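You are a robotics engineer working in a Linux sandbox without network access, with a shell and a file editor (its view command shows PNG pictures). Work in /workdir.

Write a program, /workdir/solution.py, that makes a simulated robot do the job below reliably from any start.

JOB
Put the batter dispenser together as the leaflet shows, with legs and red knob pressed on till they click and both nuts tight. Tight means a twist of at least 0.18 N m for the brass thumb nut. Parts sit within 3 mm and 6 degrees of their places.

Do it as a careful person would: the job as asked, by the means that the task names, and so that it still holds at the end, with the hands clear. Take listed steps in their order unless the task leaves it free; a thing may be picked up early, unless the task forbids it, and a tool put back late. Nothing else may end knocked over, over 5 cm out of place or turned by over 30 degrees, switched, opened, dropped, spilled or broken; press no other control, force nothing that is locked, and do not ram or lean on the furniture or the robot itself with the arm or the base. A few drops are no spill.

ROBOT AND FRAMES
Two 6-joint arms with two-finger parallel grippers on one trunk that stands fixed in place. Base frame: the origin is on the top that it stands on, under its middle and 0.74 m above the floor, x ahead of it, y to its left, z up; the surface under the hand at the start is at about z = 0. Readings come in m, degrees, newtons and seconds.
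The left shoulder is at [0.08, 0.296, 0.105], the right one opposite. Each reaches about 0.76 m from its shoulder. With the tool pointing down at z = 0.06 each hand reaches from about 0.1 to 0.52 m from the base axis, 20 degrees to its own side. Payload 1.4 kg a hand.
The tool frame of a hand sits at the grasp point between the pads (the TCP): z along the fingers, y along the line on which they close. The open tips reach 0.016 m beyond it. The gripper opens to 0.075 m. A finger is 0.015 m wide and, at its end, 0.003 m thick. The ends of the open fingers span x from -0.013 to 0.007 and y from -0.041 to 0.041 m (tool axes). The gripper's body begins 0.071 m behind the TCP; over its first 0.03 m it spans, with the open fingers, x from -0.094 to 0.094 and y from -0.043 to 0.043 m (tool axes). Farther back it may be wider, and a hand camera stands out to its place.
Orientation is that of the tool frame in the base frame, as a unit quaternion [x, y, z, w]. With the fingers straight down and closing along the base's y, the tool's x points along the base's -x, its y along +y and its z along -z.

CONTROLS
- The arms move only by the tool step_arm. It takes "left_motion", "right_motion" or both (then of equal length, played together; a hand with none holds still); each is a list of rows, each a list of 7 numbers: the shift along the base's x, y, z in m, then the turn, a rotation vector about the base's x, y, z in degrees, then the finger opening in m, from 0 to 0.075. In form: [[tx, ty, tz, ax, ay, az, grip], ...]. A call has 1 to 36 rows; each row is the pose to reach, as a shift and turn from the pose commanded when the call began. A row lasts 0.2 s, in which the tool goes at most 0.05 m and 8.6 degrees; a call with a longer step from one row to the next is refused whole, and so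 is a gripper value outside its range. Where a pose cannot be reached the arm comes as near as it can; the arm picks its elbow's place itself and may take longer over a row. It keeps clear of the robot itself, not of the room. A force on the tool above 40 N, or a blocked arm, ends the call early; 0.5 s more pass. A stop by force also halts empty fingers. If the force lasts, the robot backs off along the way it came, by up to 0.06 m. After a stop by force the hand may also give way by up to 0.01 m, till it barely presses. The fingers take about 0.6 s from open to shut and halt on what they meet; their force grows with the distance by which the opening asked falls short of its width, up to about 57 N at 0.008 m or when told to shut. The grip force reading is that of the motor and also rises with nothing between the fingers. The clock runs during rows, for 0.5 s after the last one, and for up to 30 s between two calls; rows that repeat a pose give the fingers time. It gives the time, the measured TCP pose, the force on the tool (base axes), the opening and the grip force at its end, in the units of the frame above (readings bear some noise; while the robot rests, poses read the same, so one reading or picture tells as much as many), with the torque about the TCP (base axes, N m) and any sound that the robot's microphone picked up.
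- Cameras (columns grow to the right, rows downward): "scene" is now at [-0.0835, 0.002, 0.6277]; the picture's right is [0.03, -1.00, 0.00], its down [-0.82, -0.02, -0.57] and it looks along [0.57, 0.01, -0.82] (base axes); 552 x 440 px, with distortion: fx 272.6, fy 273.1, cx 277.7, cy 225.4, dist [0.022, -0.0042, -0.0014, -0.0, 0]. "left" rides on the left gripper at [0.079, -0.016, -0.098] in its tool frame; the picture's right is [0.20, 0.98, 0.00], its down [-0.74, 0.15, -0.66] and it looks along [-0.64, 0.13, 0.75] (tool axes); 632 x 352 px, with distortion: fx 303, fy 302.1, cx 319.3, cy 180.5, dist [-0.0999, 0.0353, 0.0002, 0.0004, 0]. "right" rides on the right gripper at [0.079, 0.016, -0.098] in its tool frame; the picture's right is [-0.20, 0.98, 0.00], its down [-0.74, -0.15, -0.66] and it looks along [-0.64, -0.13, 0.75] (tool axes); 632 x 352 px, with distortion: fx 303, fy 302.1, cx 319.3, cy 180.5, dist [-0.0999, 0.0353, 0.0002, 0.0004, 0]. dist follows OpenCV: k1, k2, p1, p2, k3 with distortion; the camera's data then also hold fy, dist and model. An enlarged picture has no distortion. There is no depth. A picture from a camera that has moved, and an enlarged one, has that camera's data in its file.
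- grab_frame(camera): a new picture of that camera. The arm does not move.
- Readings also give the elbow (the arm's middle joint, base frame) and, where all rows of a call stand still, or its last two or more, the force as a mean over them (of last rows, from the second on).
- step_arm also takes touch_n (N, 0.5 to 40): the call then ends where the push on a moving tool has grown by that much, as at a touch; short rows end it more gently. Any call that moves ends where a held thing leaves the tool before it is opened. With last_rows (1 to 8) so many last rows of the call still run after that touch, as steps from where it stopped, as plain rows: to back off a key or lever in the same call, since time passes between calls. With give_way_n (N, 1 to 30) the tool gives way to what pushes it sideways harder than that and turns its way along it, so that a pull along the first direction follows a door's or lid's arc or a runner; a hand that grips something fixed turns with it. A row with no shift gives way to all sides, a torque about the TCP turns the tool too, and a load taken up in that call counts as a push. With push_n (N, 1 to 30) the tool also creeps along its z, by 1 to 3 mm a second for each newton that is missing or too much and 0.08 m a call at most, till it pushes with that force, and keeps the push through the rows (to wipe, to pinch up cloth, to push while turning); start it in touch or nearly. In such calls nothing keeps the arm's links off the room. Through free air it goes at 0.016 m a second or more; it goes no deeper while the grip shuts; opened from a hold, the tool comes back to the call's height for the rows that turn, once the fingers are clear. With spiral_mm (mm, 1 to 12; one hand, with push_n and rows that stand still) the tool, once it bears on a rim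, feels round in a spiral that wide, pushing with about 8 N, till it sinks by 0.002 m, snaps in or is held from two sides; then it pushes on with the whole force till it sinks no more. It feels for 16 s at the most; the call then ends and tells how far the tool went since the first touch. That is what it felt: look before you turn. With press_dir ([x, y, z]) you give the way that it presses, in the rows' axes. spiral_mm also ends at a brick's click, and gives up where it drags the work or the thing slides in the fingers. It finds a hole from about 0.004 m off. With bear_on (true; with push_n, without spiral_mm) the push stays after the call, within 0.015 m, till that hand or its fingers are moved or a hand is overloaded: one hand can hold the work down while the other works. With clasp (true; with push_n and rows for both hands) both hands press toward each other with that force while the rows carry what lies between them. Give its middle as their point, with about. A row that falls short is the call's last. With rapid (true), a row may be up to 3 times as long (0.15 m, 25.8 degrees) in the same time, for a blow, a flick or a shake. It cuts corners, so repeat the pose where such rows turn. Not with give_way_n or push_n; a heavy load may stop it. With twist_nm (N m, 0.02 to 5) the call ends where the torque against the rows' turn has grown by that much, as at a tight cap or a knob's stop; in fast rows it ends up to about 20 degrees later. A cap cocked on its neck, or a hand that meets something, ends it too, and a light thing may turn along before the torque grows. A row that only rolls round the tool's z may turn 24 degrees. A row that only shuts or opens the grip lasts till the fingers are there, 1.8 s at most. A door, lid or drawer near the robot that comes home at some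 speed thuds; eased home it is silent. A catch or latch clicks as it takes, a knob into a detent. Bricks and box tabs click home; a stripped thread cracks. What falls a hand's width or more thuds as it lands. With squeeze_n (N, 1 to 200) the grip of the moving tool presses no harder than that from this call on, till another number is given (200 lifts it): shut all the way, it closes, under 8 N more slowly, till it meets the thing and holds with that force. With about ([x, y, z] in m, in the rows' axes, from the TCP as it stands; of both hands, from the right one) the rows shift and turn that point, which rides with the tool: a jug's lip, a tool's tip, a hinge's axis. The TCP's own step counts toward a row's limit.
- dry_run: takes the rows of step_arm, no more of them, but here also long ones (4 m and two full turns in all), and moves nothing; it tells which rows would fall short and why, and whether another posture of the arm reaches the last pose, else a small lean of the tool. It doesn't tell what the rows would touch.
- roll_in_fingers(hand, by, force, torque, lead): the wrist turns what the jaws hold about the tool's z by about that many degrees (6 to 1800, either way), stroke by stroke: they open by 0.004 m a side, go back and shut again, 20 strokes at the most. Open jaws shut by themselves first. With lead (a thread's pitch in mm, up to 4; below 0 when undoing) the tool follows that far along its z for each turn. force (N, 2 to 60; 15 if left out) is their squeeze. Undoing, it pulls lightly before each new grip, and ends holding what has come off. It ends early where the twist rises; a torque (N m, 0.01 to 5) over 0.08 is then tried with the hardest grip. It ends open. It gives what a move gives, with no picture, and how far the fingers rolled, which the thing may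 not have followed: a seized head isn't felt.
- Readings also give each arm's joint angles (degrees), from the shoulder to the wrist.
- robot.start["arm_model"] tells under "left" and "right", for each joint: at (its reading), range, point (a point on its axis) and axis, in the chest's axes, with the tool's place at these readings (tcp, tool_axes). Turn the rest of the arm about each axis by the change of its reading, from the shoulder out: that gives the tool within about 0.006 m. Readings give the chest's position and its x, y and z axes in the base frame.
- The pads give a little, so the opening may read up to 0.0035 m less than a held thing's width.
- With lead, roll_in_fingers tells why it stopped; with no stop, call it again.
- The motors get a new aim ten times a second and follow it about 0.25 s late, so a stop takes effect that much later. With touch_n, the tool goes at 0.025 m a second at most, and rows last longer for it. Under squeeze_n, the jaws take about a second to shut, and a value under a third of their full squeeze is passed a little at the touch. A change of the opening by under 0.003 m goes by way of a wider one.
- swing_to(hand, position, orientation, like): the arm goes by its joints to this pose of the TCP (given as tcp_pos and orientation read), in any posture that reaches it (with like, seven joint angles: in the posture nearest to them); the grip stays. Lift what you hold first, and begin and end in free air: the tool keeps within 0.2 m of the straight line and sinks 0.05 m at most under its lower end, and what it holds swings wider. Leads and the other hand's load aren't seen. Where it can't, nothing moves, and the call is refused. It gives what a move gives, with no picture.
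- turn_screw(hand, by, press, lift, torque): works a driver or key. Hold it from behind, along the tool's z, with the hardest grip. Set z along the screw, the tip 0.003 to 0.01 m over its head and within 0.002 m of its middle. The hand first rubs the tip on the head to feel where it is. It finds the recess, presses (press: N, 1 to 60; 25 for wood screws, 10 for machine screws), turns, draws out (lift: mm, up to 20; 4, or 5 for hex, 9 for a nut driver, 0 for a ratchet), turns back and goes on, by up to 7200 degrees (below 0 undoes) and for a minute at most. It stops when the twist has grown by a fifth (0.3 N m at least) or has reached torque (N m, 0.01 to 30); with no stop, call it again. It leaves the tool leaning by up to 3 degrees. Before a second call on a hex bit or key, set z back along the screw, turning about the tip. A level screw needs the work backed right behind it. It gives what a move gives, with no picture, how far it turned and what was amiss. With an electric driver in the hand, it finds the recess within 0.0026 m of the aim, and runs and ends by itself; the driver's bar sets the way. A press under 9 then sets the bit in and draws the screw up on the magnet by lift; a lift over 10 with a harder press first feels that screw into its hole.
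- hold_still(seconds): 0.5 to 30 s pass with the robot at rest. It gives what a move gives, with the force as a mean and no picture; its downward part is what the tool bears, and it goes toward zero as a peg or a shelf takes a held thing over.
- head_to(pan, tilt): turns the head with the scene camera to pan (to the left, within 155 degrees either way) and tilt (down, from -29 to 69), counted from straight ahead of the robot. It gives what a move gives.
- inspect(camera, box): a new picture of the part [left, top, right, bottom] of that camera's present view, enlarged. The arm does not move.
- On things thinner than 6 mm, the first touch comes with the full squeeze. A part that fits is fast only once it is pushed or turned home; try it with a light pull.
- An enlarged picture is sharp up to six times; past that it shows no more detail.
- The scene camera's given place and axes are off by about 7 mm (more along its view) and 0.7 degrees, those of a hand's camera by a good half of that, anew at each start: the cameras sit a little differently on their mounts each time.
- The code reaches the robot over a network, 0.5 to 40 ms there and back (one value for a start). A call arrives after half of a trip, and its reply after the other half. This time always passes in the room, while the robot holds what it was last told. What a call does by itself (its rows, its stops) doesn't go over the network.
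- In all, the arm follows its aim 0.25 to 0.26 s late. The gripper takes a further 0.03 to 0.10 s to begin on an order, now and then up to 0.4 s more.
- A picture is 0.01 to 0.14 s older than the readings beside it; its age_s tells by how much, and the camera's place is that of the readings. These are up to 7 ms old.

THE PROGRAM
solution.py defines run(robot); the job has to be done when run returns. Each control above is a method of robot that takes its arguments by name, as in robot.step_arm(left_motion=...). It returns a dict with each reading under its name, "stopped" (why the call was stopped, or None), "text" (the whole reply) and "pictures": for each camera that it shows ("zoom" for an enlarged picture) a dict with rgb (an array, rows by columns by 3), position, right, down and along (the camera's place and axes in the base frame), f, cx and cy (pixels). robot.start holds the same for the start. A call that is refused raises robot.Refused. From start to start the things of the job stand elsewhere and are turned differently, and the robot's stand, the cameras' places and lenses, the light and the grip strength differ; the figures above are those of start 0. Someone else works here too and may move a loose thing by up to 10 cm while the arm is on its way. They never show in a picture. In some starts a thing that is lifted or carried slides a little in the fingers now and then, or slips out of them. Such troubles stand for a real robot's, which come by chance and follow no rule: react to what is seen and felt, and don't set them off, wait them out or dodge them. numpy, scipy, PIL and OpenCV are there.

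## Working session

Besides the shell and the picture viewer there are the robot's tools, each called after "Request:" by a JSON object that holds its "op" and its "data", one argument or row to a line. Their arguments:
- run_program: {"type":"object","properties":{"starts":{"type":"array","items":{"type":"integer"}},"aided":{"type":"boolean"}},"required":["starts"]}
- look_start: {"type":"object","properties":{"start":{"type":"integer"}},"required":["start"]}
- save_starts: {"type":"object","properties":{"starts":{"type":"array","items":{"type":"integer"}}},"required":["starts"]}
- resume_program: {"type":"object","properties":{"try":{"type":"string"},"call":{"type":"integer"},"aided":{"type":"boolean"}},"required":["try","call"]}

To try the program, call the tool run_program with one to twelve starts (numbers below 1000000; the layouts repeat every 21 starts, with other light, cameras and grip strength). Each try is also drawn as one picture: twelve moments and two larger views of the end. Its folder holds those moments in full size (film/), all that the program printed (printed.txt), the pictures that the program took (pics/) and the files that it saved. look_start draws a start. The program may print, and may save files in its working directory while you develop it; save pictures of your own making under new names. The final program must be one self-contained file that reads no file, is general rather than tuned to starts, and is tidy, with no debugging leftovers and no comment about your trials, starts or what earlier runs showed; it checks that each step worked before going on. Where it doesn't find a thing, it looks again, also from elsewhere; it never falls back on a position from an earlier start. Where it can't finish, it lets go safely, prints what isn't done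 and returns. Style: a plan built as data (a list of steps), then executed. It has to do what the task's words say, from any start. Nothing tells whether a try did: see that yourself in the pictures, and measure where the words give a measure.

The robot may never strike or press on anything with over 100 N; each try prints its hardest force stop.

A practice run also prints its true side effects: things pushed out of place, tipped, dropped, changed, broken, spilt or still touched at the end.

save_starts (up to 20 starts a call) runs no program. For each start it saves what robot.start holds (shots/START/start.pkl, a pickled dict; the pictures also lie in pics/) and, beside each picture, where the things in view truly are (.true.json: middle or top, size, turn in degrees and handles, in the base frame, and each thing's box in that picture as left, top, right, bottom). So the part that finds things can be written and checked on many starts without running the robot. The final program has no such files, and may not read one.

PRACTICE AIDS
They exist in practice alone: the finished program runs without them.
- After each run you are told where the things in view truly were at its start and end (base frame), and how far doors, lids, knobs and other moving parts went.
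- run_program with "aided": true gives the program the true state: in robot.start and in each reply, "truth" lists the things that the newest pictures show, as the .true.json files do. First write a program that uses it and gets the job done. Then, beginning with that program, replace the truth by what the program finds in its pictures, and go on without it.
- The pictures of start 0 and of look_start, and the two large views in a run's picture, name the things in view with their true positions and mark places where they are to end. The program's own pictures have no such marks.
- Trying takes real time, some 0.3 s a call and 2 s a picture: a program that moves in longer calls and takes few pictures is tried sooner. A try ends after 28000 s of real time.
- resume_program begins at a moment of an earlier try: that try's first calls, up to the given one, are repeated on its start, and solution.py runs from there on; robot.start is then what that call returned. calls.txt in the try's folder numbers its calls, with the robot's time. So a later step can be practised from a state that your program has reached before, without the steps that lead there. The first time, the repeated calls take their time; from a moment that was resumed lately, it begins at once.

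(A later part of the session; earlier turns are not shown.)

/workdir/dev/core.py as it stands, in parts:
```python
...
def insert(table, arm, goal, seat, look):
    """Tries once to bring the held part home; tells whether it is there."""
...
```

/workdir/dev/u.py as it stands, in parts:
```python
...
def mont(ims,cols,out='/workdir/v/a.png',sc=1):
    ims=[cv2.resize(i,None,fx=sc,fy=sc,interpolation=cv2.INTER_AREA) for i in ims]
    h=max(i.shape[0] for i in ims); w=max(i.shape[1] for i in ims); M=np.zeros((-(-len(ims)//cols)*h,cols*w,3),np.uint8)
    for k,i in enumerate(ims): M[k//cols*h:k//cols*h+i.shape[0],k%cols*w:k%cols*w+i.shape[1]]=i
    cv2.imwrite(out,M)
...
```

```bash
cd /workdir; cat src/80_skills.py src/60_grasps.py
```

```text
# ---------------------------------------------------------------- taking and leaving parts

ROUND_PARTS = ("cup", "leg", "plunger", "nut", "nut on its head", "knob")
VIEW_WIDTH = {"cup": 0.09, "leg": 0.2, "ring": 0.16, "funnel": 0.2, "plunger": 0.2, "bar": 0.13, "nut": 0.05,
              "knob": 0.05}
ROCKING = [(5, 0), (8, 0), (5, -6), (5, 6), (6, -12), (6, 12), (12, 0)]  # newtons, degrees


def spot(table, arm, thing, point, mm):
    """Finds a thing with the hand's camera, some `mm` from where it is thought to be."""
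    view = arm.look(point, VIEW_WIDTH[thing.part] + 4 * mm * MM)
    group = [thing] if thing.fitted else table.group(thing)
    solids = [s.moved(inv(thing.T)) for t in group for s in t.solids()]
    round_, first = len(group) == 1 and thing.kind in ROUND_PARTS, mm > 5
    leaning, turn = thing.kind == "funnel" and lean(thing.T) > 0.1, min(mm / 2, 5)
    cover = doubt(mm, turn) if leaning else doubt((mm, mm, min(0.6 * mm, 6)), (0.5, 0.5, 0.1 if round_ else turn))
    guesses = turned(thing.T, (0, -8, 8, -16, 16) if first and thing.kind not in ROUND_PARTS else (0,))
    blockers = table.blockers(arm, group)
    sight = view.locate(solids, guesses, cover, 3 * mm * MM, blockers, 5)
    seen = sight.score > (0.47 if mm > 10 else FAINT)
    if first and thing.kind == "ring":
        sight = view.best_turn(solids, sight, cover, blockers)
        seen = sight.score > FOUND and abs(between(thing.T, sight.T)[5]) < 25
    if seen:
        free = [1, 1, 0, leaning, leaning, 1]
        level = thing.T if thing.fitted else shifted(thing.T, between(thing.T, sight.T) * free)
        arm.local, move = level @ inv(sight.T) @ arm.local, level @ inv(thing.T)
        for t in group:
            t.T = move @ t.T
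    return seen


def check_lie(table, arm, thing):
    """Makes sure from near by that a part lies in the way that it seemed to."""
    view = arm.look(thing.T[:3, 3], VIEW_WIDTH[thing.part] + 0.02)
    cover, blockers = doubt((5, 5, 3), (0.5, 0.5, 5)), table.blockers(arm, [thing])
    kind, sight = find_lying(view, thing.part, thing.T, cover, 0.015, blockers)
    if sight and kind != thing.kind:
        thing.kind, thing.T = kind, view.floor(sight.T, thing.T[2, 3])
        raise Setback(f"that is a {kind}")


def holds(arm, kind):
    width = arm.value("gripper_width")
    return abs(width - HANDLING[kind].width) < 0.004 and width > 0.0012


def backed(T, distance):
    return T @ pose(-distance * UP)


def hover(table, arm, thing, grasp):
    """Takes the open hand to where it has a grasp straight ahead."""
    arm.opening, far = HANDLING[thing.kind].opening, 0.045
    while far < 0.13:
        q = arm.solve(backed(thing.T @ grasp, far + 0.015))
        if slack(q) < 5 or table.clearance(arm, [q], arm.opening, [thing])[0][0] < 0.012:
            break
        far += 0.015
    table.reach(arm, backed(thing.T @ grasp, far))


def close_in(table, arm, thing, grasp, passed=False):
    """Brings the open fingers round a thing by sight. Of a rod, little may show from afar; of a bar
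    that is `passed` end on, little from near."""
    needed = (1, 2) if thing.kind in ("leg", "plunger") else (0,) if passed else (0, 1, 2)
    stages = (((7, 10, 18), (0.04,)), ((5,), (0.02, 0.008)), ((2,), (0.003, 0)), ((1.5,), ()))
    for stage, (spreads, backs) in enumerate(stages):
        seen = thing.sure and any(spot(table, arm, thing, (thing.T @ grasp)[:3, 3], mm) for mm in spreads)
        if not thing.sure or stage in needed and not seen:
            if stage == 2 and not thing.fitted:
                arm.barred.append(arm.q())  # the fingers may have pushed it on this way in
            raise table.miss(thing)
        for back in backs:
            arm.shift(backed(thing.T @ grasp, back))
        if stage == 0 and thing.strayed and thing.part in TOPPLING and not (passed or thing.fitted):
            check_lie(table, arm, thing)
    arm.settle(thing.T @ grasp)


def grip(table, arm, thing, grasp):
    arm.jaws(0.0)
    if not holds(arm, thing.kind):
        let_go(arm, thing.kind)
        raise table.miss(thing)
    off = untwist(inv(arm.tool()) @ thing.T @ grasp)
    thing.taken_at, arm.held, arm.grip = thing.T, thing, twist(off * [1, 0, 1, 0, 1, 0]) @ inv(grasp)


def take_over(table, giver, hold):
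    """Takes a part out of the other hand."""
    thing, grasp = giver.held, pose(R=rz(hold.turns[0])) @ hold.grasp
    thing.T, giver.held = giver.tool() @ giver.grip, None
    try:
        hover(table, hold.arm, thing, grasp)
        close_in(table, hold.arm, thing, grasp, passed=True)
        grip(table, hold.arm, thing, grasp)
    except Setback:
        giver.held, thing.sure = thing, True
        table.park(hold.arm)
        raise
    let_go(giver, thing.kind)


def let_go(arm, kind):
    arm.jaws(HANDLING[kind].opening)
    arm.held = None
    arm.shift(arm.tool() @ BACK_OFF)


def release(arm):
    arm.held.T = arm.tool() @ arm.grip
    let_go(arm, arm.held.kind)


def height(arm, goal):
    return (arm.tool() @ arm.grip)[2, 3] - goal[2, 3]


def line_up(table, arm, goal, entry, look):
    """Brings the held part down until it is about to enter its place, measuring on the way."""
    for clear in ((0.02, 0.012, 0.008), (0.004, 0.002)):
        if height(arm, goal) < entry + 0.012 and clear[-1] > 0.005:
            continue
        if not measure(table, arm, look()):
            raise Setback(f"the {arm.held.kind} is not seen in the hand")
        for gap in clear:
            if height(arm, goal) > entry + gap or gap < 0.01:
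                arm.shift(raised(goal, entry + gap) @ inv(arm.grip))
    for _ in range(3):
        off = between(arm.tool() @ arm.grip, goal)
        if norm(off[:2]) > 0.8 * MM:
            arm.shift(raised(goal, height(arm, goal)) @ inv(arm.grip))


def enter(arm, goal, entry):
    """Lowers the held part lightly into the mouth of its place. If it lands on the rim instead, it
    rubs round in growing circles. Tells whether it has dropped in."""
    low = raised(arm.aimed(), entry - 0.006 - height(arm, goal))
    arm.glide(low, 0.1)
    landed = arm.tool()
    for radius in (1.8 * MM, 3 * MM, 4.2 * MM):
        if height(arm, goal) < entry - 0.003:
            break
        circle = [pose(radius * rz(a)[:, 0]) @ low for a in range(0, 391, 30)] + [low] * 2
        arm.send([chain(arm.side, arm.solve(T))[3] for T in circle])
    found = between(landed, arm.tool())[:3] * [1, 1, 0]
    if norm(found) > MM:
        arm.glide(pose(found) @ low)
    return height(arm, goal) < entry - 0.003


def press(arm, goal, seat):
    """Lowers the held part home. While it has not come there, it is pressed harder and rocked about
    its foot, since it may sit askew in the fingers."""
    def home(within):
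        return arm.rig.clicked() if seat.clicks else height(arm, goal) < within

    end, foot = raised(arm.aimed(), -height(arm, goal)), pose(goal[:3, 3])
    for beyond in seat.pushes:
        if not home(1.2 * MM):
            arm.glide(raised(end, -beyond * MM), 0.1)
    for force, angle in ROCKING if seat.clicks else ():
        if not home(0) and height(arm, goal) > -0.005:
            arm.bear(shifted(foot, np.r_[0, 0, -0.003, angle * end[:3, 1]]) @ inv(foot) @ end, force)
    return home(3.5 * MM)


def relax(arm):
    """Takes the push off the tool."""
    arm.glide(arm.tool())


def withdraw(arm, goal, clear):
    """Lifts the held part straight up until it is `clear` over its goal."""
    relax(arm)
    arm.shift(raised(arm.tool(), max(clear - height(arm, goal), 0)))


def lay_down(arm, spot):
    """Lowers the held part until the table bears it, at a spot or just as it hangs, and lets go."""
    thing, T = arm.held, arm.tool() @ arm.grip
    if spot is None:
        spot = raised(T, -apply(T, skin(thing.kind))[:, 2].min())
    arm.glide(shifted(arm.aimed(), between(arm.tool(), raised(spot, -0.012) @ inv(arm.grip))), 0.1)
    relax(arm)
    release(arm)
    thing.T = pose(thing.T[:3, 3] * [1, 1, 0] + spot[2, 3] * UP, align(thing.T[:3, 2], spot[:3, 2]) @ thing.T[:3, :3])


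def misplaced(T, goal, margin):
    """Whether a part lies farther from its goal than `margin` times 3 mm or 6 degrees."""
    return norm(between(goal, T)[:3]) > margin * 3 * MM or lean(inv(goal) @ T) > margin * 6


def insert(table, arm, goal, seat, look):
    """Tries once to bring the held part home; tells whether it is there."""
    arm.rig.heard = ""
    for entry in seat.entries:
        line_up(table, arm, goal, entry, look)
        if not enter(arm, goal, entry):
            return False
    if not press(arm, goal, seat):
        return False
    relax(arm)
    if not seat.clicks:
        measure(table, arm, look())
    return seat.clicks or height(arm, goal) < 2.5 * MM and not misplaced(arm.held.T, goal, 2)


# ---------------------------------------------------------------- screwing a nut down

TIGHT = 0.3
THREAD = 6.2 * MM
MOST_TURNS = 10


def widest_swing(table, nut, seated):
    """The arm and grasp that can turn a nut farthest in one stroke, and the angle of that stroke."""
    options, grasps = [], HANDLING["nut"].grasps
    for arm in table.rig.arms:
        turns = heading(nut.T[:3, 3] - shoulder(arm.side)) + np.arange(90, -91, -6)
        ratings = [rate(table, arm, nut, Site(T, 0.004), grasps, turns) for T in (nut.T, seated)]
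        for grasp, merits in zip(grasps, np.min(ratings, axis=0)):
            for run in np.split(np.arange(len(turns)), np.flatnonzero(merits < 0.3)):
                run = turns[run[merits[run] >= 0.3]]
                if len(run) > 4:
                    options.append((arm, pose(R=rz(run[0])) @ grasp, run[0] - run[-1], tilt_of(grasp)))
    if not options:
        raise Setback("no room to turn the nut")
    return max(options, key=lambda o: o[2] - 1.5 * abs(o[3] - 42))[:3]


def screw_down(table, arm, nut, grasp, swing):
    """Turns a nut stroke by stroke, the tilted hand swinging round its axis, until two strokes in a
    row meet the twist of a tight nut. The fingers stand open round the nut before and after."""
    axis, drift = arm.aimed() @ inv(grasp), np.zeros(3)

    def stroke(first, last, **options):
        """Gripping, the hand follows the nut down; open, it keeps well above the bar."""
        shares = np.linspace(first, last, 2 + int(20 * abs(last - first)))
        heights = np.full(len(shares), -MM) if options else 3 * MM * np.minimum(4 * shares, 1)
        poses = [pose(k * drift + z * UP) @ axis @ pose(R=rz(-k * swing)) @ grasp for k, z in zip(shares, heights)]
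        return arm.follow([arm.solve(T) for T in poses], 0.8 if options else 1.0, **options)

    def offset():
        between_pads = pose((arm.tool() @ inv(grasp))[:3, 3])
        view = arm.look(between_pads[:3, 3] + 0.006 * UP, 0.06)
        sight = view.locate(SHAPES["nut"], view.depths(between_pads, 0.005), doubt(3, 0.3), 0.01,
                            table.blockers(arm, [nut]), 5)
        if sight.score < FAINT:
            raise Setback("the nut is not between the fingers")
        return sight.T[:3, 3] - between_pads[:3, 3]

    stroke(0, 1)
    far = offset() + 3 * MM * UP
    stroke(1, 0)
    drift = far - offset()
    torques, tight = [], 0
    for _ in range(int(MOST_TURNS * 360 / swing)):
        off = offset()
        axis = pose(0.8 * off) @ axis
        if norm(off) > 1.2 * MM:
            stroke(0, 0)
        arm.jaws(0.0)
        if not holds(arm, "nut"):
            raise Setback("the fingers have missed the nut")
        stopped = stroke(0, 1, twist_nm=TIGHT)
        torques.append(arm.value("ft_torque")[2])
        tight = tight + 1 if stopped or torques[-1] - min(np.median(torques), 0.15) > TIGHT else 0
        share, now = 1, arm.aimed() @ inv(grasp)
        if stopped:
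            share = np.clip(-wrap(heading((inv(axis) @ now)[:3, 0])) / swing, 0, 1)
            axis = pose(now[:3, 3] - share * drift + MM * UP, axis[:3, :3])
        arm.jaws(HANDLING["nut"].opening)
        if tight == 2:
            return
        stroke(share, 0)
    raise Setback("the nut doesn't get tight")


# ---------------------------------------------------------------- choosing grasps

Handling = namedtuple("Handling", "grasps turns width opening lift")
Site = namedtuple("Site", "T lift")
Hold = namedtuple("Hold", "merit arm grasp turns")
ROUND = range(0, 360, 10)
TILTS = (-24, -12, 0, 12, 20, 28, 34, 40, 45, 49, 54, 60, 68)
BACK_OFF = pose([0, 0, -0.045])


def side_grasps(height, pad, offsets=(0,), tilts=TILTS):
    """Tool poses, in a part's frame, that take it from both sides."""
    return [tool_pose(np.array([x, 0, height]) * MM, 0, tilt, np.array(pad) * MM) for x in offsets for tilt in tilts]


def wall_grasps(radius, height, pad, angles):
    """Tool poses that pinch a round wall."""
    return [tool_pose(rz(a) @ [radius * MM, 0, height * MM], a + way, tilt, np.array(pad) * MM)
            for a in angles for way in (90, -90) for tilt in TILTS]


HANDLING = {
    "cup": Handling(side_grasps(24, (0, 0, 6)), ROUND, 0.054, OPEN, 0.015),
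    "leg": Handling(side_grasps(62, (-3, 0, 2)), ROUND, 0.012, 0.024, 0.03),
    "ring": Handling(wall_grasps(57.5, 9.3, (2, 0, 10.5), (28, 45, 62, 118, 133, 148, 163, 178, 232, 247, 262,
                                                          277, 292, 307)), (0,), 0.009, 0.026, 0.02),
    "funnel": Handling(wall_grasps(51.4, 108, (0, 0, 5), (20, 35, 50, 62, 118, 130, 145, 160, 180, 200, 215, 230,
                                                         242, 298, 310, 325, 340)), (0,), 0.002, 0.022, 0.09),
    "plunger": Handling(side_grasps(127, (-1, 0, 4)), ROUND, 0.010, 0.024, 0.035),
    "bar": Handling(side_grasps(9, (2, 0, 10.5), (-55, -25, 0, 25)), (0, 180), 0.020, 0.044, 0.015),
    "nut": Handling(side_grasps(10.3, (1.5, 0, 10)), ROUND, 0.026, 0.044, 0.015),
    "knob": Handling(side_grasps(13, (0, 0, 8)), ROUND, 0.030, 0.048, 0.015),
    "nut on its head": Handling(side_grasps(9.3, (1.5, 0, 10), tilts=(45, 49)), ROUND, 0.026, 0.04, 0.015),
    "nut on its rim": Handling([pose(R=rz(turn)) @ T for T in side_grasps(20.5, (1.5, 0, 10), tilts=TILTS[:8])
                                for turn in (0, 180)], (0,), 0.012, 0.026, 0.015),
    "bar on its side": Handling(side_grasps(17.5, (2, 0, 10.5), (-25, 0, 25), TILTS[:8]), (0, 180), 0.01, 0.023, 0.015),
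}
# Grasps near the ends of the bar, for passing it from hand to hand.
GIVING = side_grasps(9, (2, 0, 10.5), (-55,), (20, 28, 34, 40, 45))
TAKING = side_grasps(6, (2, 0, 8), (-37, -25), (49, 54, 60, 68, 76))


def tilt_of(grasp):
    return np.degrees(np.arctan2(-grasp[2, 0], -grasp[2, 2]))


def rate(table, arm, thing, site, grasps, turns):
    """Merit of each grasp of a thing at a site, for each turn about its axis; below 0 it can't be done."""
    merit, cells, qs = np.full((len(grasps), len(turns)), -1.0), [], []
    for i, grasp in enumerate(grasps):
        for j, turn in enumerate(turns):
            at = site.T @ pose(R=rz(turn)) @ grasp
            if slack(arm.solve(at)) > 3:
                way = [arm.solve(P) for P in (at, at @ BACK_OFF, raised(at, site.lift))]
                if min(map(slack, way)) > 3:
                    cells.append((i, j))
                    qs += way
    if cells:
        close = [t for t in table.things if t is not thing and (t.fitted or t.kind in ("block", "rest"))]
        solids, handling = [s for t in close for s in t.solids()], HANDLING[thing.kind]
        room, fine = table.clearance(arm, qs, handling.opening, close + [thing],
                                     solids + moved(SHAPES[thing.kind], site.T), parked(table.rig.other(arm)))
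        room, fine, spare = (np.reshape(v, (-1, 3)).min(1) for v in (room, fine, [*map(slack, qs)]))
        shut = np.array([arm.balls(q, handling.width)[1][:2 * len(FINGER_BALLS)] for q in qs[::3]])
        fine = np.minimum(fine, gaps(shut, solids).min(1))
        worst = np.min([(room - 3 * MM) / (12 * MM), (fine - 0.3 * MM) / MM, (spare - 3) / 8], axis=0)
        tilt = np.array([tilt_of(grasps[i]) for i, _ in cells])
        bonus = spare.clip(0, 40) / 400 + 3 * room.clip(0, 0.04) + (70 - abs(tilt - 10)) / 200
        trust = np.reshape([*map(arm.trust, qs)], (-1, 3)).min(1)
        merit[tuple(np.transpose(cells))] = np.where(worst > 0, worst.clip(0, 1) * (0.7 + bonus) * trust, -1)
    return merit


def best_hold(table, thing, sites, arms, grasps=None):
    """The arm and grasp that serve best at all the sites, with the turn to take at each."""
    grasps, turns = grasps or HANDLING[thing.kind].grasps, HANDLING[thing.kind].turns
    best = Hold(0, None, None, None)
    for arm in arms:
        left, merits = np.arange(len(grasps)), []
        for site in sites:
            merits.append(np.full((len(grasps), len(turns)), -1.0))
            merits[-1][left] = rate(table, arm, thing, site, [grasps[i] for i in left], turns)
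            left = left[merits[-1][left].max(1) > 0]
        each = np.max(merits, axis=2)
        total = 0.8 * each.min(0) + 0.2 * each.mean(0)
        i = total.argmax()
        if each[:, i].min() > 0 and total[i] > best.merit:
            best = Hold(total[i], arm, grasps[i], [turns[m[i].argmax()] for m in merits])
    return best
```

```bash
cd /workdir; cat src/50_table.py; grep -n "FALLEN" -A6 src/20_shapes.py | head -40; grep -v "^ *$" runs/050_start145/log.txt | sed -n '1,400p' | grep -n -i "bar" | head -70
```

```text
# ---------------------------------------------------------------- the table and the ways over it

PARKED = np.array([15, -48, 108, 15, 0, 0])
# The robot keeps its hands, as it reads them, well away from its body: a gap there counts as less room.
SHYNESS = np.array([(-50, 5, 45, 55), (-50, 3, 15, 60)]) * MM
RIDES_ON = {"leg": "block", "plunger": "block", "funnel": "rest"}


class Thing:
    """Something at pose T. It is not `sure` while it has been missed there and not yet found again;
    once found again it has `strayed`, and may have fallen over."""

    def __init__(self, kind, T, fitted=False):
        self.kind, self.part, self.T, self.taken_at, self.fitted = kind, kind, T, T, fitted
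        self.sure, self.strayed, self.tight = True, False, False

    def solids(self):
        return moved(SHAPES[self.kind], self.T)


@lru_cache(None)
def skin(kind):
    """Points about a centimetre apart on the surface of a part."""
    points = np.vstack([s.edges(np.array([1, 0, 0.5]), 0.01)[0] for s in SHAPES[kind]])
    return points[np.unique(np.round(points / 0.01), axis=0, return_index=True)[1]]


def gaps(balls, solids, far=0.06):
    """Distance, up to `far`, from each ball to the nearest of the solids."""
    flat = balls.reshape(-1, 4)
    gap = np.full(len(flat), far)
    for s in solids:
        near = ((flat[:, :3] - s.centre) ** 2).sum(1) < (s.radius + flat[:, 3] + gap.clip(0)) ** 2
        if near.any():
            gap[near] = np.minimum(gap[near], s.distance(flat[near, :3]) - flat[near, 3])
    return gap.reshape(balls.shape[:-1])


def above_table(balls):
    return balls[..., 2] - balls[..., 3]


class Table:
    """What is known to be on the table, and moves that keep clear of it."""

    def __init__(self, rig):
        self.rig, self.things = rig, []
        self.random = np.random.default_rng(0)

    def all(self, kind, fitted=None):
        return [t for t in self.things if t.part == kind and fitted in (None, t.fitted)]

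    def solids(self, without=()):
        for arm in self.rig.arms:
            if arm.held:
                arm.held.T = arm.tool() @ arm.grip
        return [s for t in self.things if t not in without for s in t.solids()]

    def blockers(self, camera, without=()):
        without = [*without, *(t for t in self.things if not t.sure)]
        return self.solids(without) + FEET + [s for arm in self.rig.arms for s in arm.blockers(camera)]

    def group(self, thing):
        """A thing that stands on the table, followed by those that it carries."""
        held = [arm.held for arm in self.rig.arms]

        def carrier(t):
            under = self.all("base" if t.fitted else RIDES_ON.get(t.kind))
            rides = under and t not in held and (t.fitted or lean(t.T) < 8 and t.T[2, 3] < 0.02
                                                 and abs(apply(inv(under[0].T), t.T[:3, 3])[1]) < 0.01)
            return under[0] if rides else t

        foot = carrier(thing)
        return [foot] + [t for t in self.things if carrier(t) is foot and t is not foot]

    def miss(self, thing):
        for t in self.group(thing):
            t.sure = False
        return Setback(f"the {thing.kind} is not where it was")

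    def lose(self, arm):
        """Notes that a part has slipped out. It may have pushed its stand; a rod may be back in its hole."""
        thing, arm.held = arm.held, None
        thing.T, thing.sure = arm.tool() @ arm.grip, False
        for stand in self.all(RIDES_ON.get(thing.kind)):
            thing.T = thing.taken_at if stand.kind == "block" else thing.T
            self.miss(stand)

    def clearance(self, arm, qs, opening, without=(), close=(), other=None):
        """Room that an arm and its load have at each of the joint readings, and the room between
        its fingers and the table or the `close` solids, which they are meant to come near."""
        links, hand = map(np.array, zip(*(arm.balls(q, opening) for q in qs)))
        read = np.array([placed(chain(arm.side, q)[3], arm.hand(opening)) for q in qs])
        count = 2 * len(FINGER_BALLS) if close else 0
        if arm.held and arm.held not in without:
            load = np.array([apply(arm.frames(q)[3] @ arm.grip, skin(arm.held.kind)) for q in qs])
            hand = np.concatenate([hand, np.dstack([load, np.full(load.shape[:2], 2 * MM)])], axis=1)
        partner = self.rig.other(arm)
        things = self.solids([*without, arm.held, partner.held if other is not None else None]) + [MAST, WALL]
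        things += [Balls(b) for b in partner.balls(partner.q() if other is None else other, partner.opening)]
        upper = links[:, None, :len(LINK_BALLS[0])]
        own = norm(hand[:, :, None, :3] - upper[..., :3], axis=3) - hand[:, :, None, 3] - upper[..., 3]
        body = np.concatenate([links[:, 2:], hand[:, count:]], axis=1)
        shy = np.interp(gaps(read, FEET + [MAST]).min(1), *SHYNESS)
        room = np.min([gaps(hand[:, :count + 1], things).min(1), gaps(body, things + list(close)).min(1),
                       above_table(body).min(1), 2 * gaps(hand, FEET).min(1), shy, 2 * own.min((1, 2))], axis=0)
        tips = hand[:, :count + 1]
        return room, np.minimum(gaps(tips, close), above_table(tips)).min(1)

    def escape(self, arm, q):
        """Joint readings along the best short way from q into the open, on which nothing comes closer."""
        T, shares = arm.frames(q)[3], np.linspace(0, 1, 17)
        ways = [[arm.solve(P @ pose(-0.16 * k * UP * back)) for k in shares for P in [raised(T, 0.16 * k * up)]]
                for up, back in ((1, 0), (0.7, 0.5), (0, 1))]
        ways += [q + np.outer(45 * shares, [0, *way, 0, 0]) for way in ((-1, 0, 0), (-1, 0.5, 0), (0, -1, 0))]
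        best = (-1, [q])
        for qs in map(np.array, ways):
            qs = qs[np.minimum.accumulate([*map(slack, qs)]) >= min(3, slack(q) - 1)]
            room = self.clearance(arm, qs, arm.opening)[0]
            value = np.where(np.minimum.accumulate(room) > min(room[0] - 2 * MM, 0.02), room.clip(None, 0.052), -1)
            value -= 0.0003 * np.arange(len(qs))
            if value.max() > best[0]:
                best = (value.max(), qs[:value.argmax() + 1])
        return best[1]

    def route(self, arm, goal):
        """Joint readings along a clear way to the goal, which keeps its distance between its ends."""
        first, last = self.escape(arm, arm.q()), self.escape(arm, goal)[::-1]
        ends = np.array([first[-1], last[0]])
        tips = np.array([chain(arm.side, q)[3][:3, 3] for q in ends])
        given = self.clearance(arm, ends, arm.opening)[0] - 3 * MM
        least = min(3, slack(ends[0]) - 1, slack(ends[1]) - 1)

        def free(qs, margin):
            away = norm(np.array([chain(arm.side, q)[3][:3, 3] for q in qs])[:, None] - tips, axis=2)
            need = np.minimum(margin, (given + 4 * margin * away).min(1))
            return (self.clearance(arm, qs, arm.opening)[0] >= need) & (np.array([*map(slack, qs)]) >= least)

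        def leg(a, b):
            return np.linspace(a, b, int(norm((b - a) * JOINT_WEIGHT) / 2.5) + 3)[1:]

        lifts = [end + k * np.array([0, *way, 0, 0]) for end in ends for k in (10, 25)
                 for way in ((-1, 0, 0), (0, -1, 0), (-1, 0.5, 0), (-1, 1, -1))]
        for margin, count in ((0.045, 20), (0.03, 40), (0.015, 60)):
            mix = self.random.uniform(-0.3, 1.3, (count, 1)).clip(0, 1)
            scatter = self.random.normal([0, -18, -5, -10, 0, 0], [12, 15, 15, 18, 15, 15], (count, 6))
            nodes = np.vstack([lifts, ends[0] + mix * (ends[1] - ends[0]) + scatter])
            nodes = np.vstack([ends, nodes[free(nodes, margin)]])
            cost, checked = norm((nodes[:, None] - nodes) * JOINT_WEIGHT, axis=2) + 5, set()
            for _ in range(4 * count):
                before, way = dijkstra(cost, indices=0, return_predecessors=True)[1], [1]
                while way[0] > 0:
                    way.insert(0, before[way[0]])
                if way[0] < 0:
                    break
                for i, j in zip(way, way[1:]):
                    if (i, j) not in checked and not free(leg(nodes[i], nodes[j]), margin).all():
                        cost[i, j] = cost[j, i] = np.inf
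                        break
                    checked.add((i, j))
                else:
                    return np.vstack([first, *(leg(nodes[i], nodes[j]) for i, j in zip(way, way[1:])), last])
        raise Setback(f"no clear way for the {arm.name} arm")

    def go(self, arm, goal):
        if slack(goal) < 0:
            raise Setback(f"out of the {arm.name} arm's reach")
        if abs(goal - arm.q()).max() > 2.5:
            arm.aim = arm.read
            arm.follow(self.route(arm, goal), 0.7 if arm.held else 1.0)
            arm.local, arm.aim = pose(), arm.read

    def reach(self, arm, T):
        """Takes the tool to a pose elsewhere, where the arm's present local correction doesn't apply."""
        self.go(arm, arm.solve(arm.local @ T))

    def park(self, arm):
        self.go(arm, parked(arm))


def parked(arm):
    return PARKED * [arm.side, 1, 1, 1, 1, 1.0]


206:FALLEN = {
207-    "nut on its head": Fallen(pose(UP * 12.8 * MM, rx(180)), pose(UP * 12.5 * MM, ry(80))),
208-    "nut on its rim": Fallen(pose([0, 7.5 * MM, 12.7 * MM], rx(90)), pose(UP * 3.3 * MM, rx(-45))),
209-    "bar on its side": Fallen(pose([0, 5.1 * MM, 9.8 * MM], rx(90)), pose(UP * 3.5 * MM, rx(-45))),
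210-}
211:SHAPES |= {kind: moved(SHAPES[kind.split()[0]], fallen.lies) for kind, fallen in FALLEN.items()}
212-
213-
214-def fingers(opening):
215-    """Both fingers in the tool frame, each a slim tip on a thick root."""
216-    solids = []
217-    for side in (1, -1):
374:[382 605s] STEP 9 lay the bar over plunger and studs
375:[383 605s] PUTBY bar
377:[383 605s] PUTBY bar
378:[383 605s] HOLD bar 0.42 right 49 [0, 0] (540 126 0)
387:[401 643s]    see 236 scene bar 0.10 270 (-0.1 0.9 -0.2 0.0 0.0 -1.3)
388:[401 643s]    see 237 scene bar on its side 0.33 164 (-3.6 -0.3 -0.2 0.0 -0.0 5.1)
389:[402 643s]    see 238 scene bar 0.30 208 (9.8 2.8 0.8 0.0 0.0 6.5)
390:[402 643s]    see 239 scene bar on its side 0.43 151 (8.1 10.0 0.0 0.0 -0.0 6.5)
391:[402 643s] HOLD bar on its side 1.18 right 28 [180] (531 -530 0)
393:[407 656s]    see 241 right bar 0.23 360 (-0.1 0.2 -0.1 -0.1 0.1 4.2)
394:[407 656s]    see 242 right bar on its side 0.34 309 (2.9 3.1 0.0 -0.1 0.2 4.1)
397:[411 660s] MISS bar on its side
398:[411 660s] SETBACK the bar on its side is not where it was
400:[413 660s]    see 245 scene bar 0.26 110 (-9.3 3.0 -1.9 0.0 0.0 11.5)
```

```bash
cd /workdir; cat dev/hook.py | head -120; cat dev/e11.py; ls runs/050_start145 runs/050_start144 | head -60
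```

```text
# ---- development hook
import os, pickle, time
np.set_printoptions(precision=2, suppress=True, linewidth=170)
DEV = dict(calls=0, n=0, rig=None, tag='')
os.makedirs('ov', exist_ok=True)
LOG = open('log.txt', 'w')
def log(*a): print(f"[{DEV['calls']} {DEV['rig'].state['time_s']:.0f}s]", *a, file=LOG, flush=True)
def mm(d): return np.r_[np.asarray(d)[:3] * 1e3, np.asarray(d)[3:]]
def kindof(solids):
    if solids and solids[0].__class__ is Hull and len(solids) > 1 and not any(solids is v for v in SHAPES.values()): return f'grp{len(solids)}'
    for k, v in SHAPES.items():
        if solids is v: return k
    return f'{len(solids)}solids'
_call = Rig.call
def call(self, control, **a):
    DEV['rig'] = self; r = _call(self, control, **a); DEV['calls'] += 1
    if control == 'inspect': DEV['cam'] = a['camera']
    extra = {k: v for k, v in r.items() if not k.startswith(('left_', 'right_', 'chest', 'head pan')) and k not in ('pictures', 'text', 'truth', 'time_s', 'stopped', 'stops so far') and 'joints allow' not in k and 'it has an f' not in k}
    if r.get('truth'): DEV.setdefault('truth', {})[DEV['calls']] = r['truth']
    if extra or r['stopped']: log('   reply', control, r['stopped'], extra)
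    return r
Rig.call = call
_locate = View.locate
def snap(view, solids, T, blockers, label):
    DEV['n'] += 1
    im = (255 * (view.rgb[..., ::-1] / 255) ** .75).astype(np.uint8).copy()
    e = view.outline(solids, T, blockers)
    if len(e.point):
        uv, n, _ = view.project(e, T); d, q = view.match(uv, n, e.dark, 2)
        for p, a, b in zip(uv, d, q):
            x, y = int(p[0]), int(p[1]); im[y:y + 2, x:x + 2] = (0, 255, 0) if b > .3 and abs(a) < 1.2 else (0, 0, 255)
    name = f"{DEV['n']:03d} {getattr(view, 'cam', '?')} {kindof(solids)} {label}"
    cv2.putText(im, name, (3, 16), 0, .55, (0, 255, 255), 2); cv2.imwrite(f"ov/{DEV['n']:03d}.jpg", im)
    return name, e
def locate(self, solids, guesses, cover, reach, blockers=(), tries=3):
    s = _locate(self, solids, guesses, cover, reach, blockers, tries)
    name, e = snap(self, solids, s.T, blockers, f'{s.score:.2f}')
    c = e.point.mean(0) if len(e.point) else np.zeros(3)
    log('   see', name, len(e.point), f1(mm(between(guesses[0] @ pose(c), s.T @ pose(c)))))
    pickle.dump((cv2.imencode('.png', self.rgb)[1], self.T, self.f, self.centre, solids, guesses, cover, reach, blockers, tries, s), open(f"ov/{DEV['n']:03d}.pkl", 'wb')) if DEV.get('keep') else 0
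    return s
View.locate = locate
def checkpoint(job, name):
    rig = job.rig; robot, rig.robot = rig.robot, None; pics = rig.state.pop('pictures', None)
    pickle.dump((job, DEV['calls'], DEV['n']), open(f'{name}.pkl', 'wb')); rig.robot = robot; log('checkpoint', name, DEV['calls'])
def restore(robot, path):
    job, DEV['calls'], DEV['n'] = pickle.load(open(path, 'rb')); job.rig.robot = robot; job.rig.state.update(robot.start); DEV['rig'] = job.rig
    return job
def f1(v, n=1): return '(' + ' '.join(f'{x:.{n}f}' for x in v) + ')'
def st(arm):
    g = DEV.get('goal'); d = f1(mm(between(g, arm.tool() @ arm.grip))) if g is not None and arm.held else ''
    return f"{d} F{f1(arm.value('wrist_force'))} M{f1(arm.value('ft_torque'), 2)} a-r{f1(mm(between(arm.read, arm.aim))[:3])} w{arm.value('gripper_width') * 1e3:.1f}"
def wrapfn(name, before=None, after=None, owner=core):
    f = getattr(owner, name)
    def g(*a, **k):
        b = before(*a, **k) if before else None
        r = f(*a, **k)
        if after: after(r, b, *a, **k)
        return r
    setattr(owner, name, g)
    if owner is core: globals()[name] = g
def setgoal(g): DEV['goal'] = g
wrapfn('send', after=lambda r, b, arm, poses, *a, **k: log('  mv', len(poses), st(arm)) if DEV.get('goal') is not None else 0, owner=Arm)
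wrapfn('line_up', before=lambda t, arm, goal, *a: setgoal(goal))
wrapfn('release', before=lambda arm: setgoal(None))
wrapfn('measure', before=lambda t, arm, *a: arm.grip, after=lambda r, b, t, arm, *a: log('measured', r, st(arm).split('F')[0], 'slid', f1(mm(between(b, arm.grip))), 'local', f1(mm(between(inv(arm.local) @ arm.tool(), arm.tool())))))
wrapfn('fetch', before=lambda j, th, h: log('HOLD', th.kind, f'{h.merit:.2f}', h.arm.name, f'{tilt_of(h.grasp):.0f}', h.turns, f1(th.T[:3, 3] * 1e3, 0)),
       after=lambda r, b, j, th, h: log('picked', st(h.arm), 'off', f1(mm(between(inv(pose(R=rz(h.turns[0])) @ h.grasp), h.arm.grip)))), owner=Job)
wrapfn('put_by', before=lambda j, th, *a: log('PUTBY', th.kind), after=lambda r, b, j, th, *a: log('put by', r, f1(th.T[:3, 3] * 1e3, 0)), owner=Job)
wrapfn('take_over', before=lambda t, g, h: log('TAKEOVER', h.arm.name, f'{h.merit:.2f} {tilt_of(h.grasp):.0f}'), after=lambda r, b, t, g, h: log('taken', st(h.arm)))
wrapfn('widest_swing', after=lambda r, b, *a: log('SWING', r[0].name, r[2], round(90 - lean(r[1]) + 90)))
wrapfn('miss', before=lambda t, th: log('MISS', th.kind), owner=Table)
wrapfn('follow', after=lambda r, b, arm, *a, **k: log('stroke', r, st(arm)) if 'twist_nm' in k else 0, owner=Arm)
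_init = Setback.__init__
def sinit(self, *a): _init(self, *a); log('SETBACK', *a); setgoal(None); pickle.dump(DEV.get('truth'), open('truth.pkl', 'wb'))
Setback.__init__ = sinit
wrapfn('find_standing', after=lambda r, b, t, th, *a: log('placed', None if r is None else f1(mm(between(th.T, r)))))
wrapfn('enter', after=lambda r, b, arm, g, e: log('entered', r, f'{(height(arm, g) - e) * 1e3:.1f}'))
_look = Camera.look
def look(self, *a):
    v = _look(self, *a); v.cam = self.name; return v
Camera.look = look
def play(job, last=99):
    DEV['keep'] = 1; DEV['rig'] = job.rig; attempts = Counter()
    while left := [step for step in PLAN[:last] if job.count(step.what) < step.count]:
        step = left[0]; i = PLAN.index(step); attempts[step] += 1
        if attempts[step] == 1: log('STEP', i, step.title)
        if attempts[step] > ATTEMPTS: print('FAILED', i); checkpoint(job, 'fail'); job.give_up(); return
        try: step.action(job, step.what); checkpoint(job, f's{i}')
        except TROUBLE as e: print(i, str(e)[:70]); import traceback; log(traceback.format_exc()) if not isinstance(e, Setback) else 0; job.recover(); checkpoint(job, f'x{DEV["calls"]}')
    print('DONE')
def resume(robot, path):
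    job = restore(robot, '/workdir/runs/' + path + '.pkl')
    for a in job.rig.arms: a.read = a.reading()
    for t in job.table.things: t.__dict__.setdefault('part', t.kind); t.__dict__.setdefault('strayed', False)
    for a in job.rig.arms: a.__dict__.setdefault('trail', []); a.__dict__.setdefault('balked', False)
    return job
_strays = Job.strays
def strays(job, cameras):
    base = job.table.all('base')[0]; first = DEV['calls']; shots = []
    for cam in cameras:
        for z, w in ((.1, .28), (.01, .22), (.185, .17), (.1, 9)):
            v = cam.look(apply(base.T, z * UP), w); shots.append((cam.name, z, w, cv2.imencode('.png', v.rgb)[1], v.T, v.f, v.centre))
    truth = {(t['name'], *t['centre']): t for c, ts in DEV.get('truth', {}).items() if c > first for t in ts}
    k = DEV['ns'] = DEV.get('ns', 0) + 1; checkpoint(job, f'c{k}')
    r = None
    try:
        r = _strays(job, cameras); return r
    finally:
        pickle.dump((shots, list(truth.values()), r), open(f'c{k}.shots', 'wb'))
        log('STRAYS', k, None if r is None else [f1(-(base.T[:3, :3].T @ x)[:2] * 1e3) for x in r], [c.name for c in cameras], 'w', [round(a.value('gripper_width') * 1e3) for a in job.rig.arms])
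Job.strays = strays
_centre = Job.centre
def centre(job, what):
    DEV['nc'] = DEV.get('nc', 0) + 1; core.CENTRED = 0 if DEV['nc'] == 1 else 2 * MM
    log('CENTRE', DEV['nc']); _centre(job, what)
PLAN[-2] = PLAN[-2]._replace(action=centre)
def run(robot):
    play(Job(robot)); print('centre tries', DEV.get('nc'))
runs/050_start144:
calls.txt
fail.pkl
film
film.png
log.txt
ov
pics
printed.txt
s0.pkl
s1.pkl
s10.pkl
s11.pkl
s2.pkl
s3.pkl
s4.pkl
s5.pkl
s6.pkl
s7.pkl
s8.pkl
s9.pkl
solution.py
truth.pkl
x346.pkl
x641.pkl
x643.pkl
x644.pkl
x645.pkl
x646.pkl
x647.pkl
x648.pkl
x649.pkl
x650.pkl
x651.pkl

runs/050_start145:
calls.txt
fail.pkl
film
film.png
log.txt
ov
pics
printed.txt
s0.pkl
s1.pkl
s2.pkl
s3.pkl
s4.pkl
s5.pkl
s6.pkl
s7.pkl
s8.pkl
solution.py
truth.pkl
x399.pkl
x411.pkl
x434.pkl
x447.pkl
x460.pkl
```

```bash
cd /workdir; sed -n '374,450p' runs/050_start145/log.txt | cut -c1-170; sed -n '395,416p' runs/050_start145/calls.txt | cut -c1-200; ls runs/050_start145/pics | sed -n '230,250p'; cat dev/u.py | head -40
```

```text
[382 605s] STEP 9 lay the bar over plunger and studs
[383 605s] PUTBY bar
[383 605s] put by False (540 126 0)
[383 605s] PUTBY bar
[383 605s] HOLD bar 0.42 right 49 [0, 0] (540 126 0)
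[387 627s]    see 232 right grp4 0.71 351 (2.0 -3.3 1.2 0.1 -0.0 0.3)
[389 630s]    see 233 right grp4 0.70 368 (-0.2 0.2 -0.6 -0.1 0.0 -0.0)
[392 634s]    see 234 right grp4 0.65 411 (0.1 0.7 1.5 0.1 -0.1 0.1)
[395 636s]    see 235 right grp4 0.56 422 (-0.7 0.4 -0.3 -0.0 -0.1 0.0)
[398 641s] picked  F(-3.7 -2.8 -1.1) M(0.00 0.00 0.00) a-r(1.1 1.8 8.2) w0.0 off (0.7 0.0 0.2 0.0 0.0 0.0)
[399 643s]    reply step_arm stopped in row 1 (right hand): the held thing left the tool; the commanded pose is now the measured one {'stopped in row 1 (right hand)': 'th
[399 643s] SETBACK stopped in row 1 (right hand): the held thing left the tool; the commanded pose is now the measured one
[399 643s] checkpoint x399 399
[401 643s]    see 236 scene bar 0.10 270 (-0.1 0.9 -0.2 0.0 0.0 -1.3)
[401 643s]    see 237 scene bar on its side 0.33 164 (-3.6 -0.3 -0.2 0.0 -0.0 5.1)
[402 643s]    see 238 scene bar 0.30 208 (9.8 2.8 0.8 0.0 0.0 6.5)
[402 643s]    see 239 scene bar on its side 0.43 151 (8.1 10.0 0.0 0.0 -0.0 6.5)
[402 643s] HOLD bar on its side 1.18 right 28 [180] (531 -530 0)
[405 651s]    see 240 right grp4 0.49 298 (0.2 -0.1 0.0 -0.2 0.2 -3.7)
[407 656s]    see 241 right bar 0.23 360 (-0.1 0.2 -0.1 -0.1 0.1 4.2)
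[407 656s]    see 242 right bar on its side 0.34 309 (2.9 3.1 0.0 -0.1 0.2 4.1)
[408 656s]    see 243 right grp4 0.34 259 (4.7 5.0 -0.1 -0.1 0.1 -2.9)
[411 660s]    see 244 right grp4 0.12 261 (2.2 2.0 -0.1 -0.0 0.0 0.0)
[411 660s] MISS bar on its side
[411 660s] SETBACK the bar on its side is not where it was
[411 660s] checkpoint x411 411
[413 660s]    see 245 scene bar 0.26 110 (-9.3 3.0 -1.9 0.0 0.0 11.5)
[413 660s]    see 246 scene bar on its side 0.20 73 (-17.2 -0.0 -2.2 0.0 0.0 7.0)
[414 660s]    see 247 scene bar 0.11 186 (15.5 6.7 1.7 0.0 0.0 8.4)
[414 660s]    see 248 scene bar on its side 0.14 131 (13.2 1.0 1.5 0.0 0.0 12.7)
[415 660s]    see 249 scene bar 0.39 100 (-0.2 2.3 0.2 -0.0 0.0 16.5)
[415 660s]    see 250 scene bar on its side 0.33 107 (-17.9 -17.9 -0.1 0.0 -0.0 13.5)
[416 660s]    see 251 scene bar 0.34 162 (-22.6 6.9 -2.4 0.0 0.1 16.6)
[416 660s]    see 252 scene bar on its side 0.35 161 (-23.1 11.6 -2.4 0.0 0.0 16.7)
[417 660s]    see 253 scene bar 0.25 199 (-0.6 10.4 0.0 -0.0 -0.0 -0.7)
[417 660s]    see 254 scene bar on its side 0.20 140 (-7.4 2.5 -0.1 0.0 0.0 -1.0)
[418 660s]    see 255 scene bar 0.21 169 (3.7 -0.2 0.0 0.0 0.0 6.6)
[418 660s]    see 256 scene bar on its side 0.27 96 (9.9 5.0 0.4 -0.0 0.0 6.6)
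[423 673s]    see 257 scene bar 0.22 210 (-0.7 1.8 -0.1 -0.0 -0.0 11.9)
[423 673s]    see 258 scene bar on its side 0.39 153 (2.8 4.3 -0.0 0.0 -0.0 11.9)
[424 673s]    see 259 scene bar 0.21 270 (4.0 -7.8 1.1 -0.0 0.0 6.1)
[424 673s]    see 260 scene bar on its side 0.30 164 (-1.9 -2.6 0.1 0.0 -0.0 5.1)
[425 673s]    see 261 scene bar 0.28 208 (10.9 6.3 0.9 -0.0 -0.0 6.5)
[425 673s]    see 262 scene bar on its side 0.43 151 (10.5 12.5 0.1 0.0 -0.0 6.5)
[425 673s] HOLD bar on its side 1.11 right 40 [180] (529 -527 0)
[428 680s]    see 263 right grp4 0.50 309 (-0.9 -1.9 0.4 -0.3 0.2 -2.9)
[430 684s]    see 264 right bar 0.27 384 (2.1 -0.2 2.0 -0.1 0.1 4.2)
[430 684s]    see 265 right bar on its side 0.39 331 (4.4 3.5 0.7 -0.1 0.2 4.2)
[431 684s]    see 266 right grp4 0.38 279 (5.6 5.3 0.1 -0.1 0.1 -2.9)
[434 689s]    see 267 right grp4 0.09 362 (-1.2 -1.0 0.4 0.1 0.0 0.7)
[434 689s] MISS bar on its side
[434 689s] SETBACK the bar on its side is not where it was
[434 689s] checkpoint x434 434
[436 689s]    see 268 scene bar 0.27 149 (-0.0 -5.3 0.6 0.0 0.0 11.9)
[436 689s]    see 269 scene bar on its side 0.33 136 (0.9 3.9 -0.1 0.0 -0.0 11.9)
[437 689s]    see 270 scene bar 0.14 175 (21.8 -19.2 2.5 0.0 0.0 9.8)
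[437 689s]    see 271 scene bar on its side 0.15 131 (10.2 -12.4 1.7 0.0 0.0 12.9)
[438 689s]    see 272 scene bar 0.11 184 (17.3 6.6 2.1 0.0 0.0 10.6)
[438 689s]    see 273 scene bar on its side 0.12 122 (10.1 3.6 1.0 0.0 0.0 -2.3)
[439 689s]    see 274 scene bar 0.24 206 (-3.9 -12.6 0.9 0.0 -0.0 3.2)
[439 689s]    see 275 scene bar on its side 0.26 156 (-10.5 -12.7 -0.0 0.0 -0.0 3.3)
[442 689s]    see 276 right bar 0.27 246 (-10.5 6.8 -1.8 -0.0 0.0 9.9)
[442 689s]    see 277 right bar on its side 0.47 138 (-16.5 4.9 -0.8 -0.0 0.1 9.9)
[442 689s] HOLD bar on its side 1.14 right 20 [180] (415 -598 0)
[445 698s]    see 278 right grp4 0.12 226 (1.3 0.6 -0.4 0.0 0.0 -0.5)
[446 698s]    see 279 right grp4 0.14 210 (1.3 2.9 -1.6 0.0 -0.0 -1.0)
[447 698s]    see 280 right grp4 0.14 188 (1.6 4.8 0.1 -0.0 -0.0 -0.2)
[447 698s] MISS bar on its side
[447 698s] SETBACK the bar on its side is not where it was
[447 698s] checkpoint x447 447
[449 698s]    see 281 scene bar 0.23 210 (0.5 3.3 -0.2 0.0 0.0 11.9)
[449 698s]    see 282 scene bar on its side 0.37 153 (4.4 5.3 0.0 0.0 -0.0 11.9)
[450 698s]    see 283 scene bar 0.29 208 (8.3 4.2 0.5 0.0 0.0 -3.5)
[450 698s]    see 284 scene bar on its side 0.41 151 (8.1 11.0 -0.1 0.0 -0.0 -3.5)
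[451 698s]    see 285 scene bar 0.32 208 (4.9 8.4 -0.2 0.0 0.0 16.5)
[451 698s]    see 286 scene bar on its side 0.51 151 (8.5 10.6 -0.0 0.0 -0.0 16.5)
[451 698s] HOLD bar on its side 0.73 right 28 [180] (548 -543 0)
395 636.5 s inspect
396 638.0 s step_arm
397 639.2 s step_arm
398 640.7 s step_arm
399 643.0 s step_arm
400 643.0 s inspect
401 643.7 s inspect
402 644.8 s inspect
403 651.1 s step_arm
404 651.1 s inspect
405 652.1 s inspect
406 655.5 s step_arm
407 655.5 s inspect
408 656.9 s inspect
409 659.1 s step_arm
410 660.4 s step_arm
411 660.4 s inspect
412 661.2 s inspect
413 661.9 s inspect
414 662.9 s inspect
415 663.9 s inspect
416 664.9 s inspect
287_zoom.png
288_zoom.json
288_zoom.png
289_zoom.json
289_zoom.png
293_zoom.json
293_zoom.png
294_zoom.json
294_zoom.png
296_zoom.json
296_zoom.png
299_zoom.json
299_zoom.png
302_zoom.json
302_zoom.png
307_zoom.json
307_zoom.png
311_zoom.json
311_zoom.png
312_zoom.json
312_zoom.png
import sys,pickle,json,glob,time
sys.path.insert(0,'/workdir/dev')
from core import *
np.set_printoptions(precision=2,suppress=True,linewidth=170)
def draw(view,items,blockers=(),sc=1,gamma=.75,label=''):
    im=cv2.resize((255*(view.rgb[...,::-1]/255)**gamma).astype(np.uint8),None,fx=sc,fy=sc,interpolation=cv2.INTER_CUBIC)
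    for model,T in items:
        e=view.outline(model,T,blockers)
        if not len(e.point): continue
        uv,n,_=view.project(e,T); d,q=view.match(uv,n,e.dark,2)
        for p,a,b in zip((uv+.5)*sc-.5,d,q):
            x,y=int(round(p[0])),int(round(p[1])); im[y:y+2,x:x+2]=(0,255,0) if b>.3 and abs(a)<1.2 else (0,0,255)
    cv2.putText(im,label,(3,16),0,.55,(0,255,255),1)
    return im
def mont(ims,cols,out='/workdir/v/a.png',sc=1):
    ims=[cv2.resize(i,None,fx=sc,fy=sc,interpolation=cv2.INTER_AREA) for i in ims]
    h=max(i.shape[0] for i in ims); w=max(i.shape[1] for i in ims); M=np.zeros((-(-len(ims)//cols)*h,cols*w,3),np.uint8)
    for k,i in enumerate(ims): M[k//cols*h:k//cols*h+i.shape[0],k%cols*w:k%cols*w+i.shape[1]]=i
    cv2.imwrite(out,M)
def read(r,h): return pose(r[h+'_tcp_pos'],Rotation.from_quat(r[h+'_orientation']).as_matrix())
KIND={'dispenser base':'base','drip cup':'cup','carrier ring':'ring','batter funnel':'funnel','valve plunger':'plunger','guide bar':'bar','dispenser leg':'leg','brass thumb nut':'nut','red plunger knob':'knob','drying block':'block','funnel rest':'rest','dispenser leaflet':'leaflet'}
OFF={'base':(0,10,12),'cup':(0,0,18),'ring':(1,8,14),'funnel':(44,0,70),'plunger':(0,0,74),'bar':(0,0,5),'leg':(0,0,65),'nut':(0,0,6.5),'knob':(0,0,12.5),'block':(0,0,11),'rest':(0,0,37.5),'leaflet':(0,0,133)}
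def truepose(t):
    k=KIND[t['name']]; return k,pose(t['centre'],rz(t['yaw']))@pose(-np.array(OFF[k])*MM)
def surveylog(s):
    L=pickle.load(open(glob.glob(f'/workdir/runs/01[12]_start{s}/log.pkl')[0],'rb'))
    tr={}
    al=[t for l in L for t in l['truth'] or []]+[t for c in ('scene','left','right') for t in json.load(open(f'/workdir/shots/{s}/pics/000_{c}.true.json'))['things']]
    tr=[]
    for t in al:
        if not any(o['name']==t['name'] and norm(np.subtract(o['centre'],t['centre']))<.02 for o in tr): tr.append(t)
    return L,[truepose(t) for t in tr]
LAYOUTS=[s for s in range(20) if s!=13]
class Fake:
    def __init__(s,n): s.start=pickle.load(open(f'/workdir/shots/{n}/start.pkl','rb'))
def faketable(n):
    rig=Rig(Fake(n)); tb=Table(rig); L,tr=surveylog(n)
    tb.things=[Thing(k,T) for k,T in tr]
    for a in rig.arms: a.read=a.aim=chain(a.side,parked(a))[3]
    tb.all('base')[0].fitted=True
```

```bash
cd /workdir; ls runs/050_start145/pics | grep -E "^(399|40[0-9]|41[0-9])_.*png"; python3 - <<'E'
import sys; sys.path.insert(0,'dev')
from u import *
d='runs/050_start145/'
ims=[cv2.imread(d+'pics/400_zoom.png'),cv2.imread(d+'ov/235.jpg'),cv2.imread(d+'ov/239.jpg'),cv2.imread(d+'pics/412_zoom.png'),cv2.imread(d+'ov/249.jpg'),cv2.imread(d+'ov/277.jpg')]
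ims=[cv2.resize(i,(560,int(560*i.shape[0]/i.shape[1]))) for i in ims if i is not None]
mont(ims,3)
E
```

```text
402_zoom.png
406_zoom.png
407_zoom.png
408_zoom.png
412_zoom.png
413_zoom.png
414_zoom.png[ WARN:0@0.362] global loadsave.cpp:275 findDecoder imread_('runs/050_start145/pics/400_zoom.png'): can't open/read file: check file path/integrity
```

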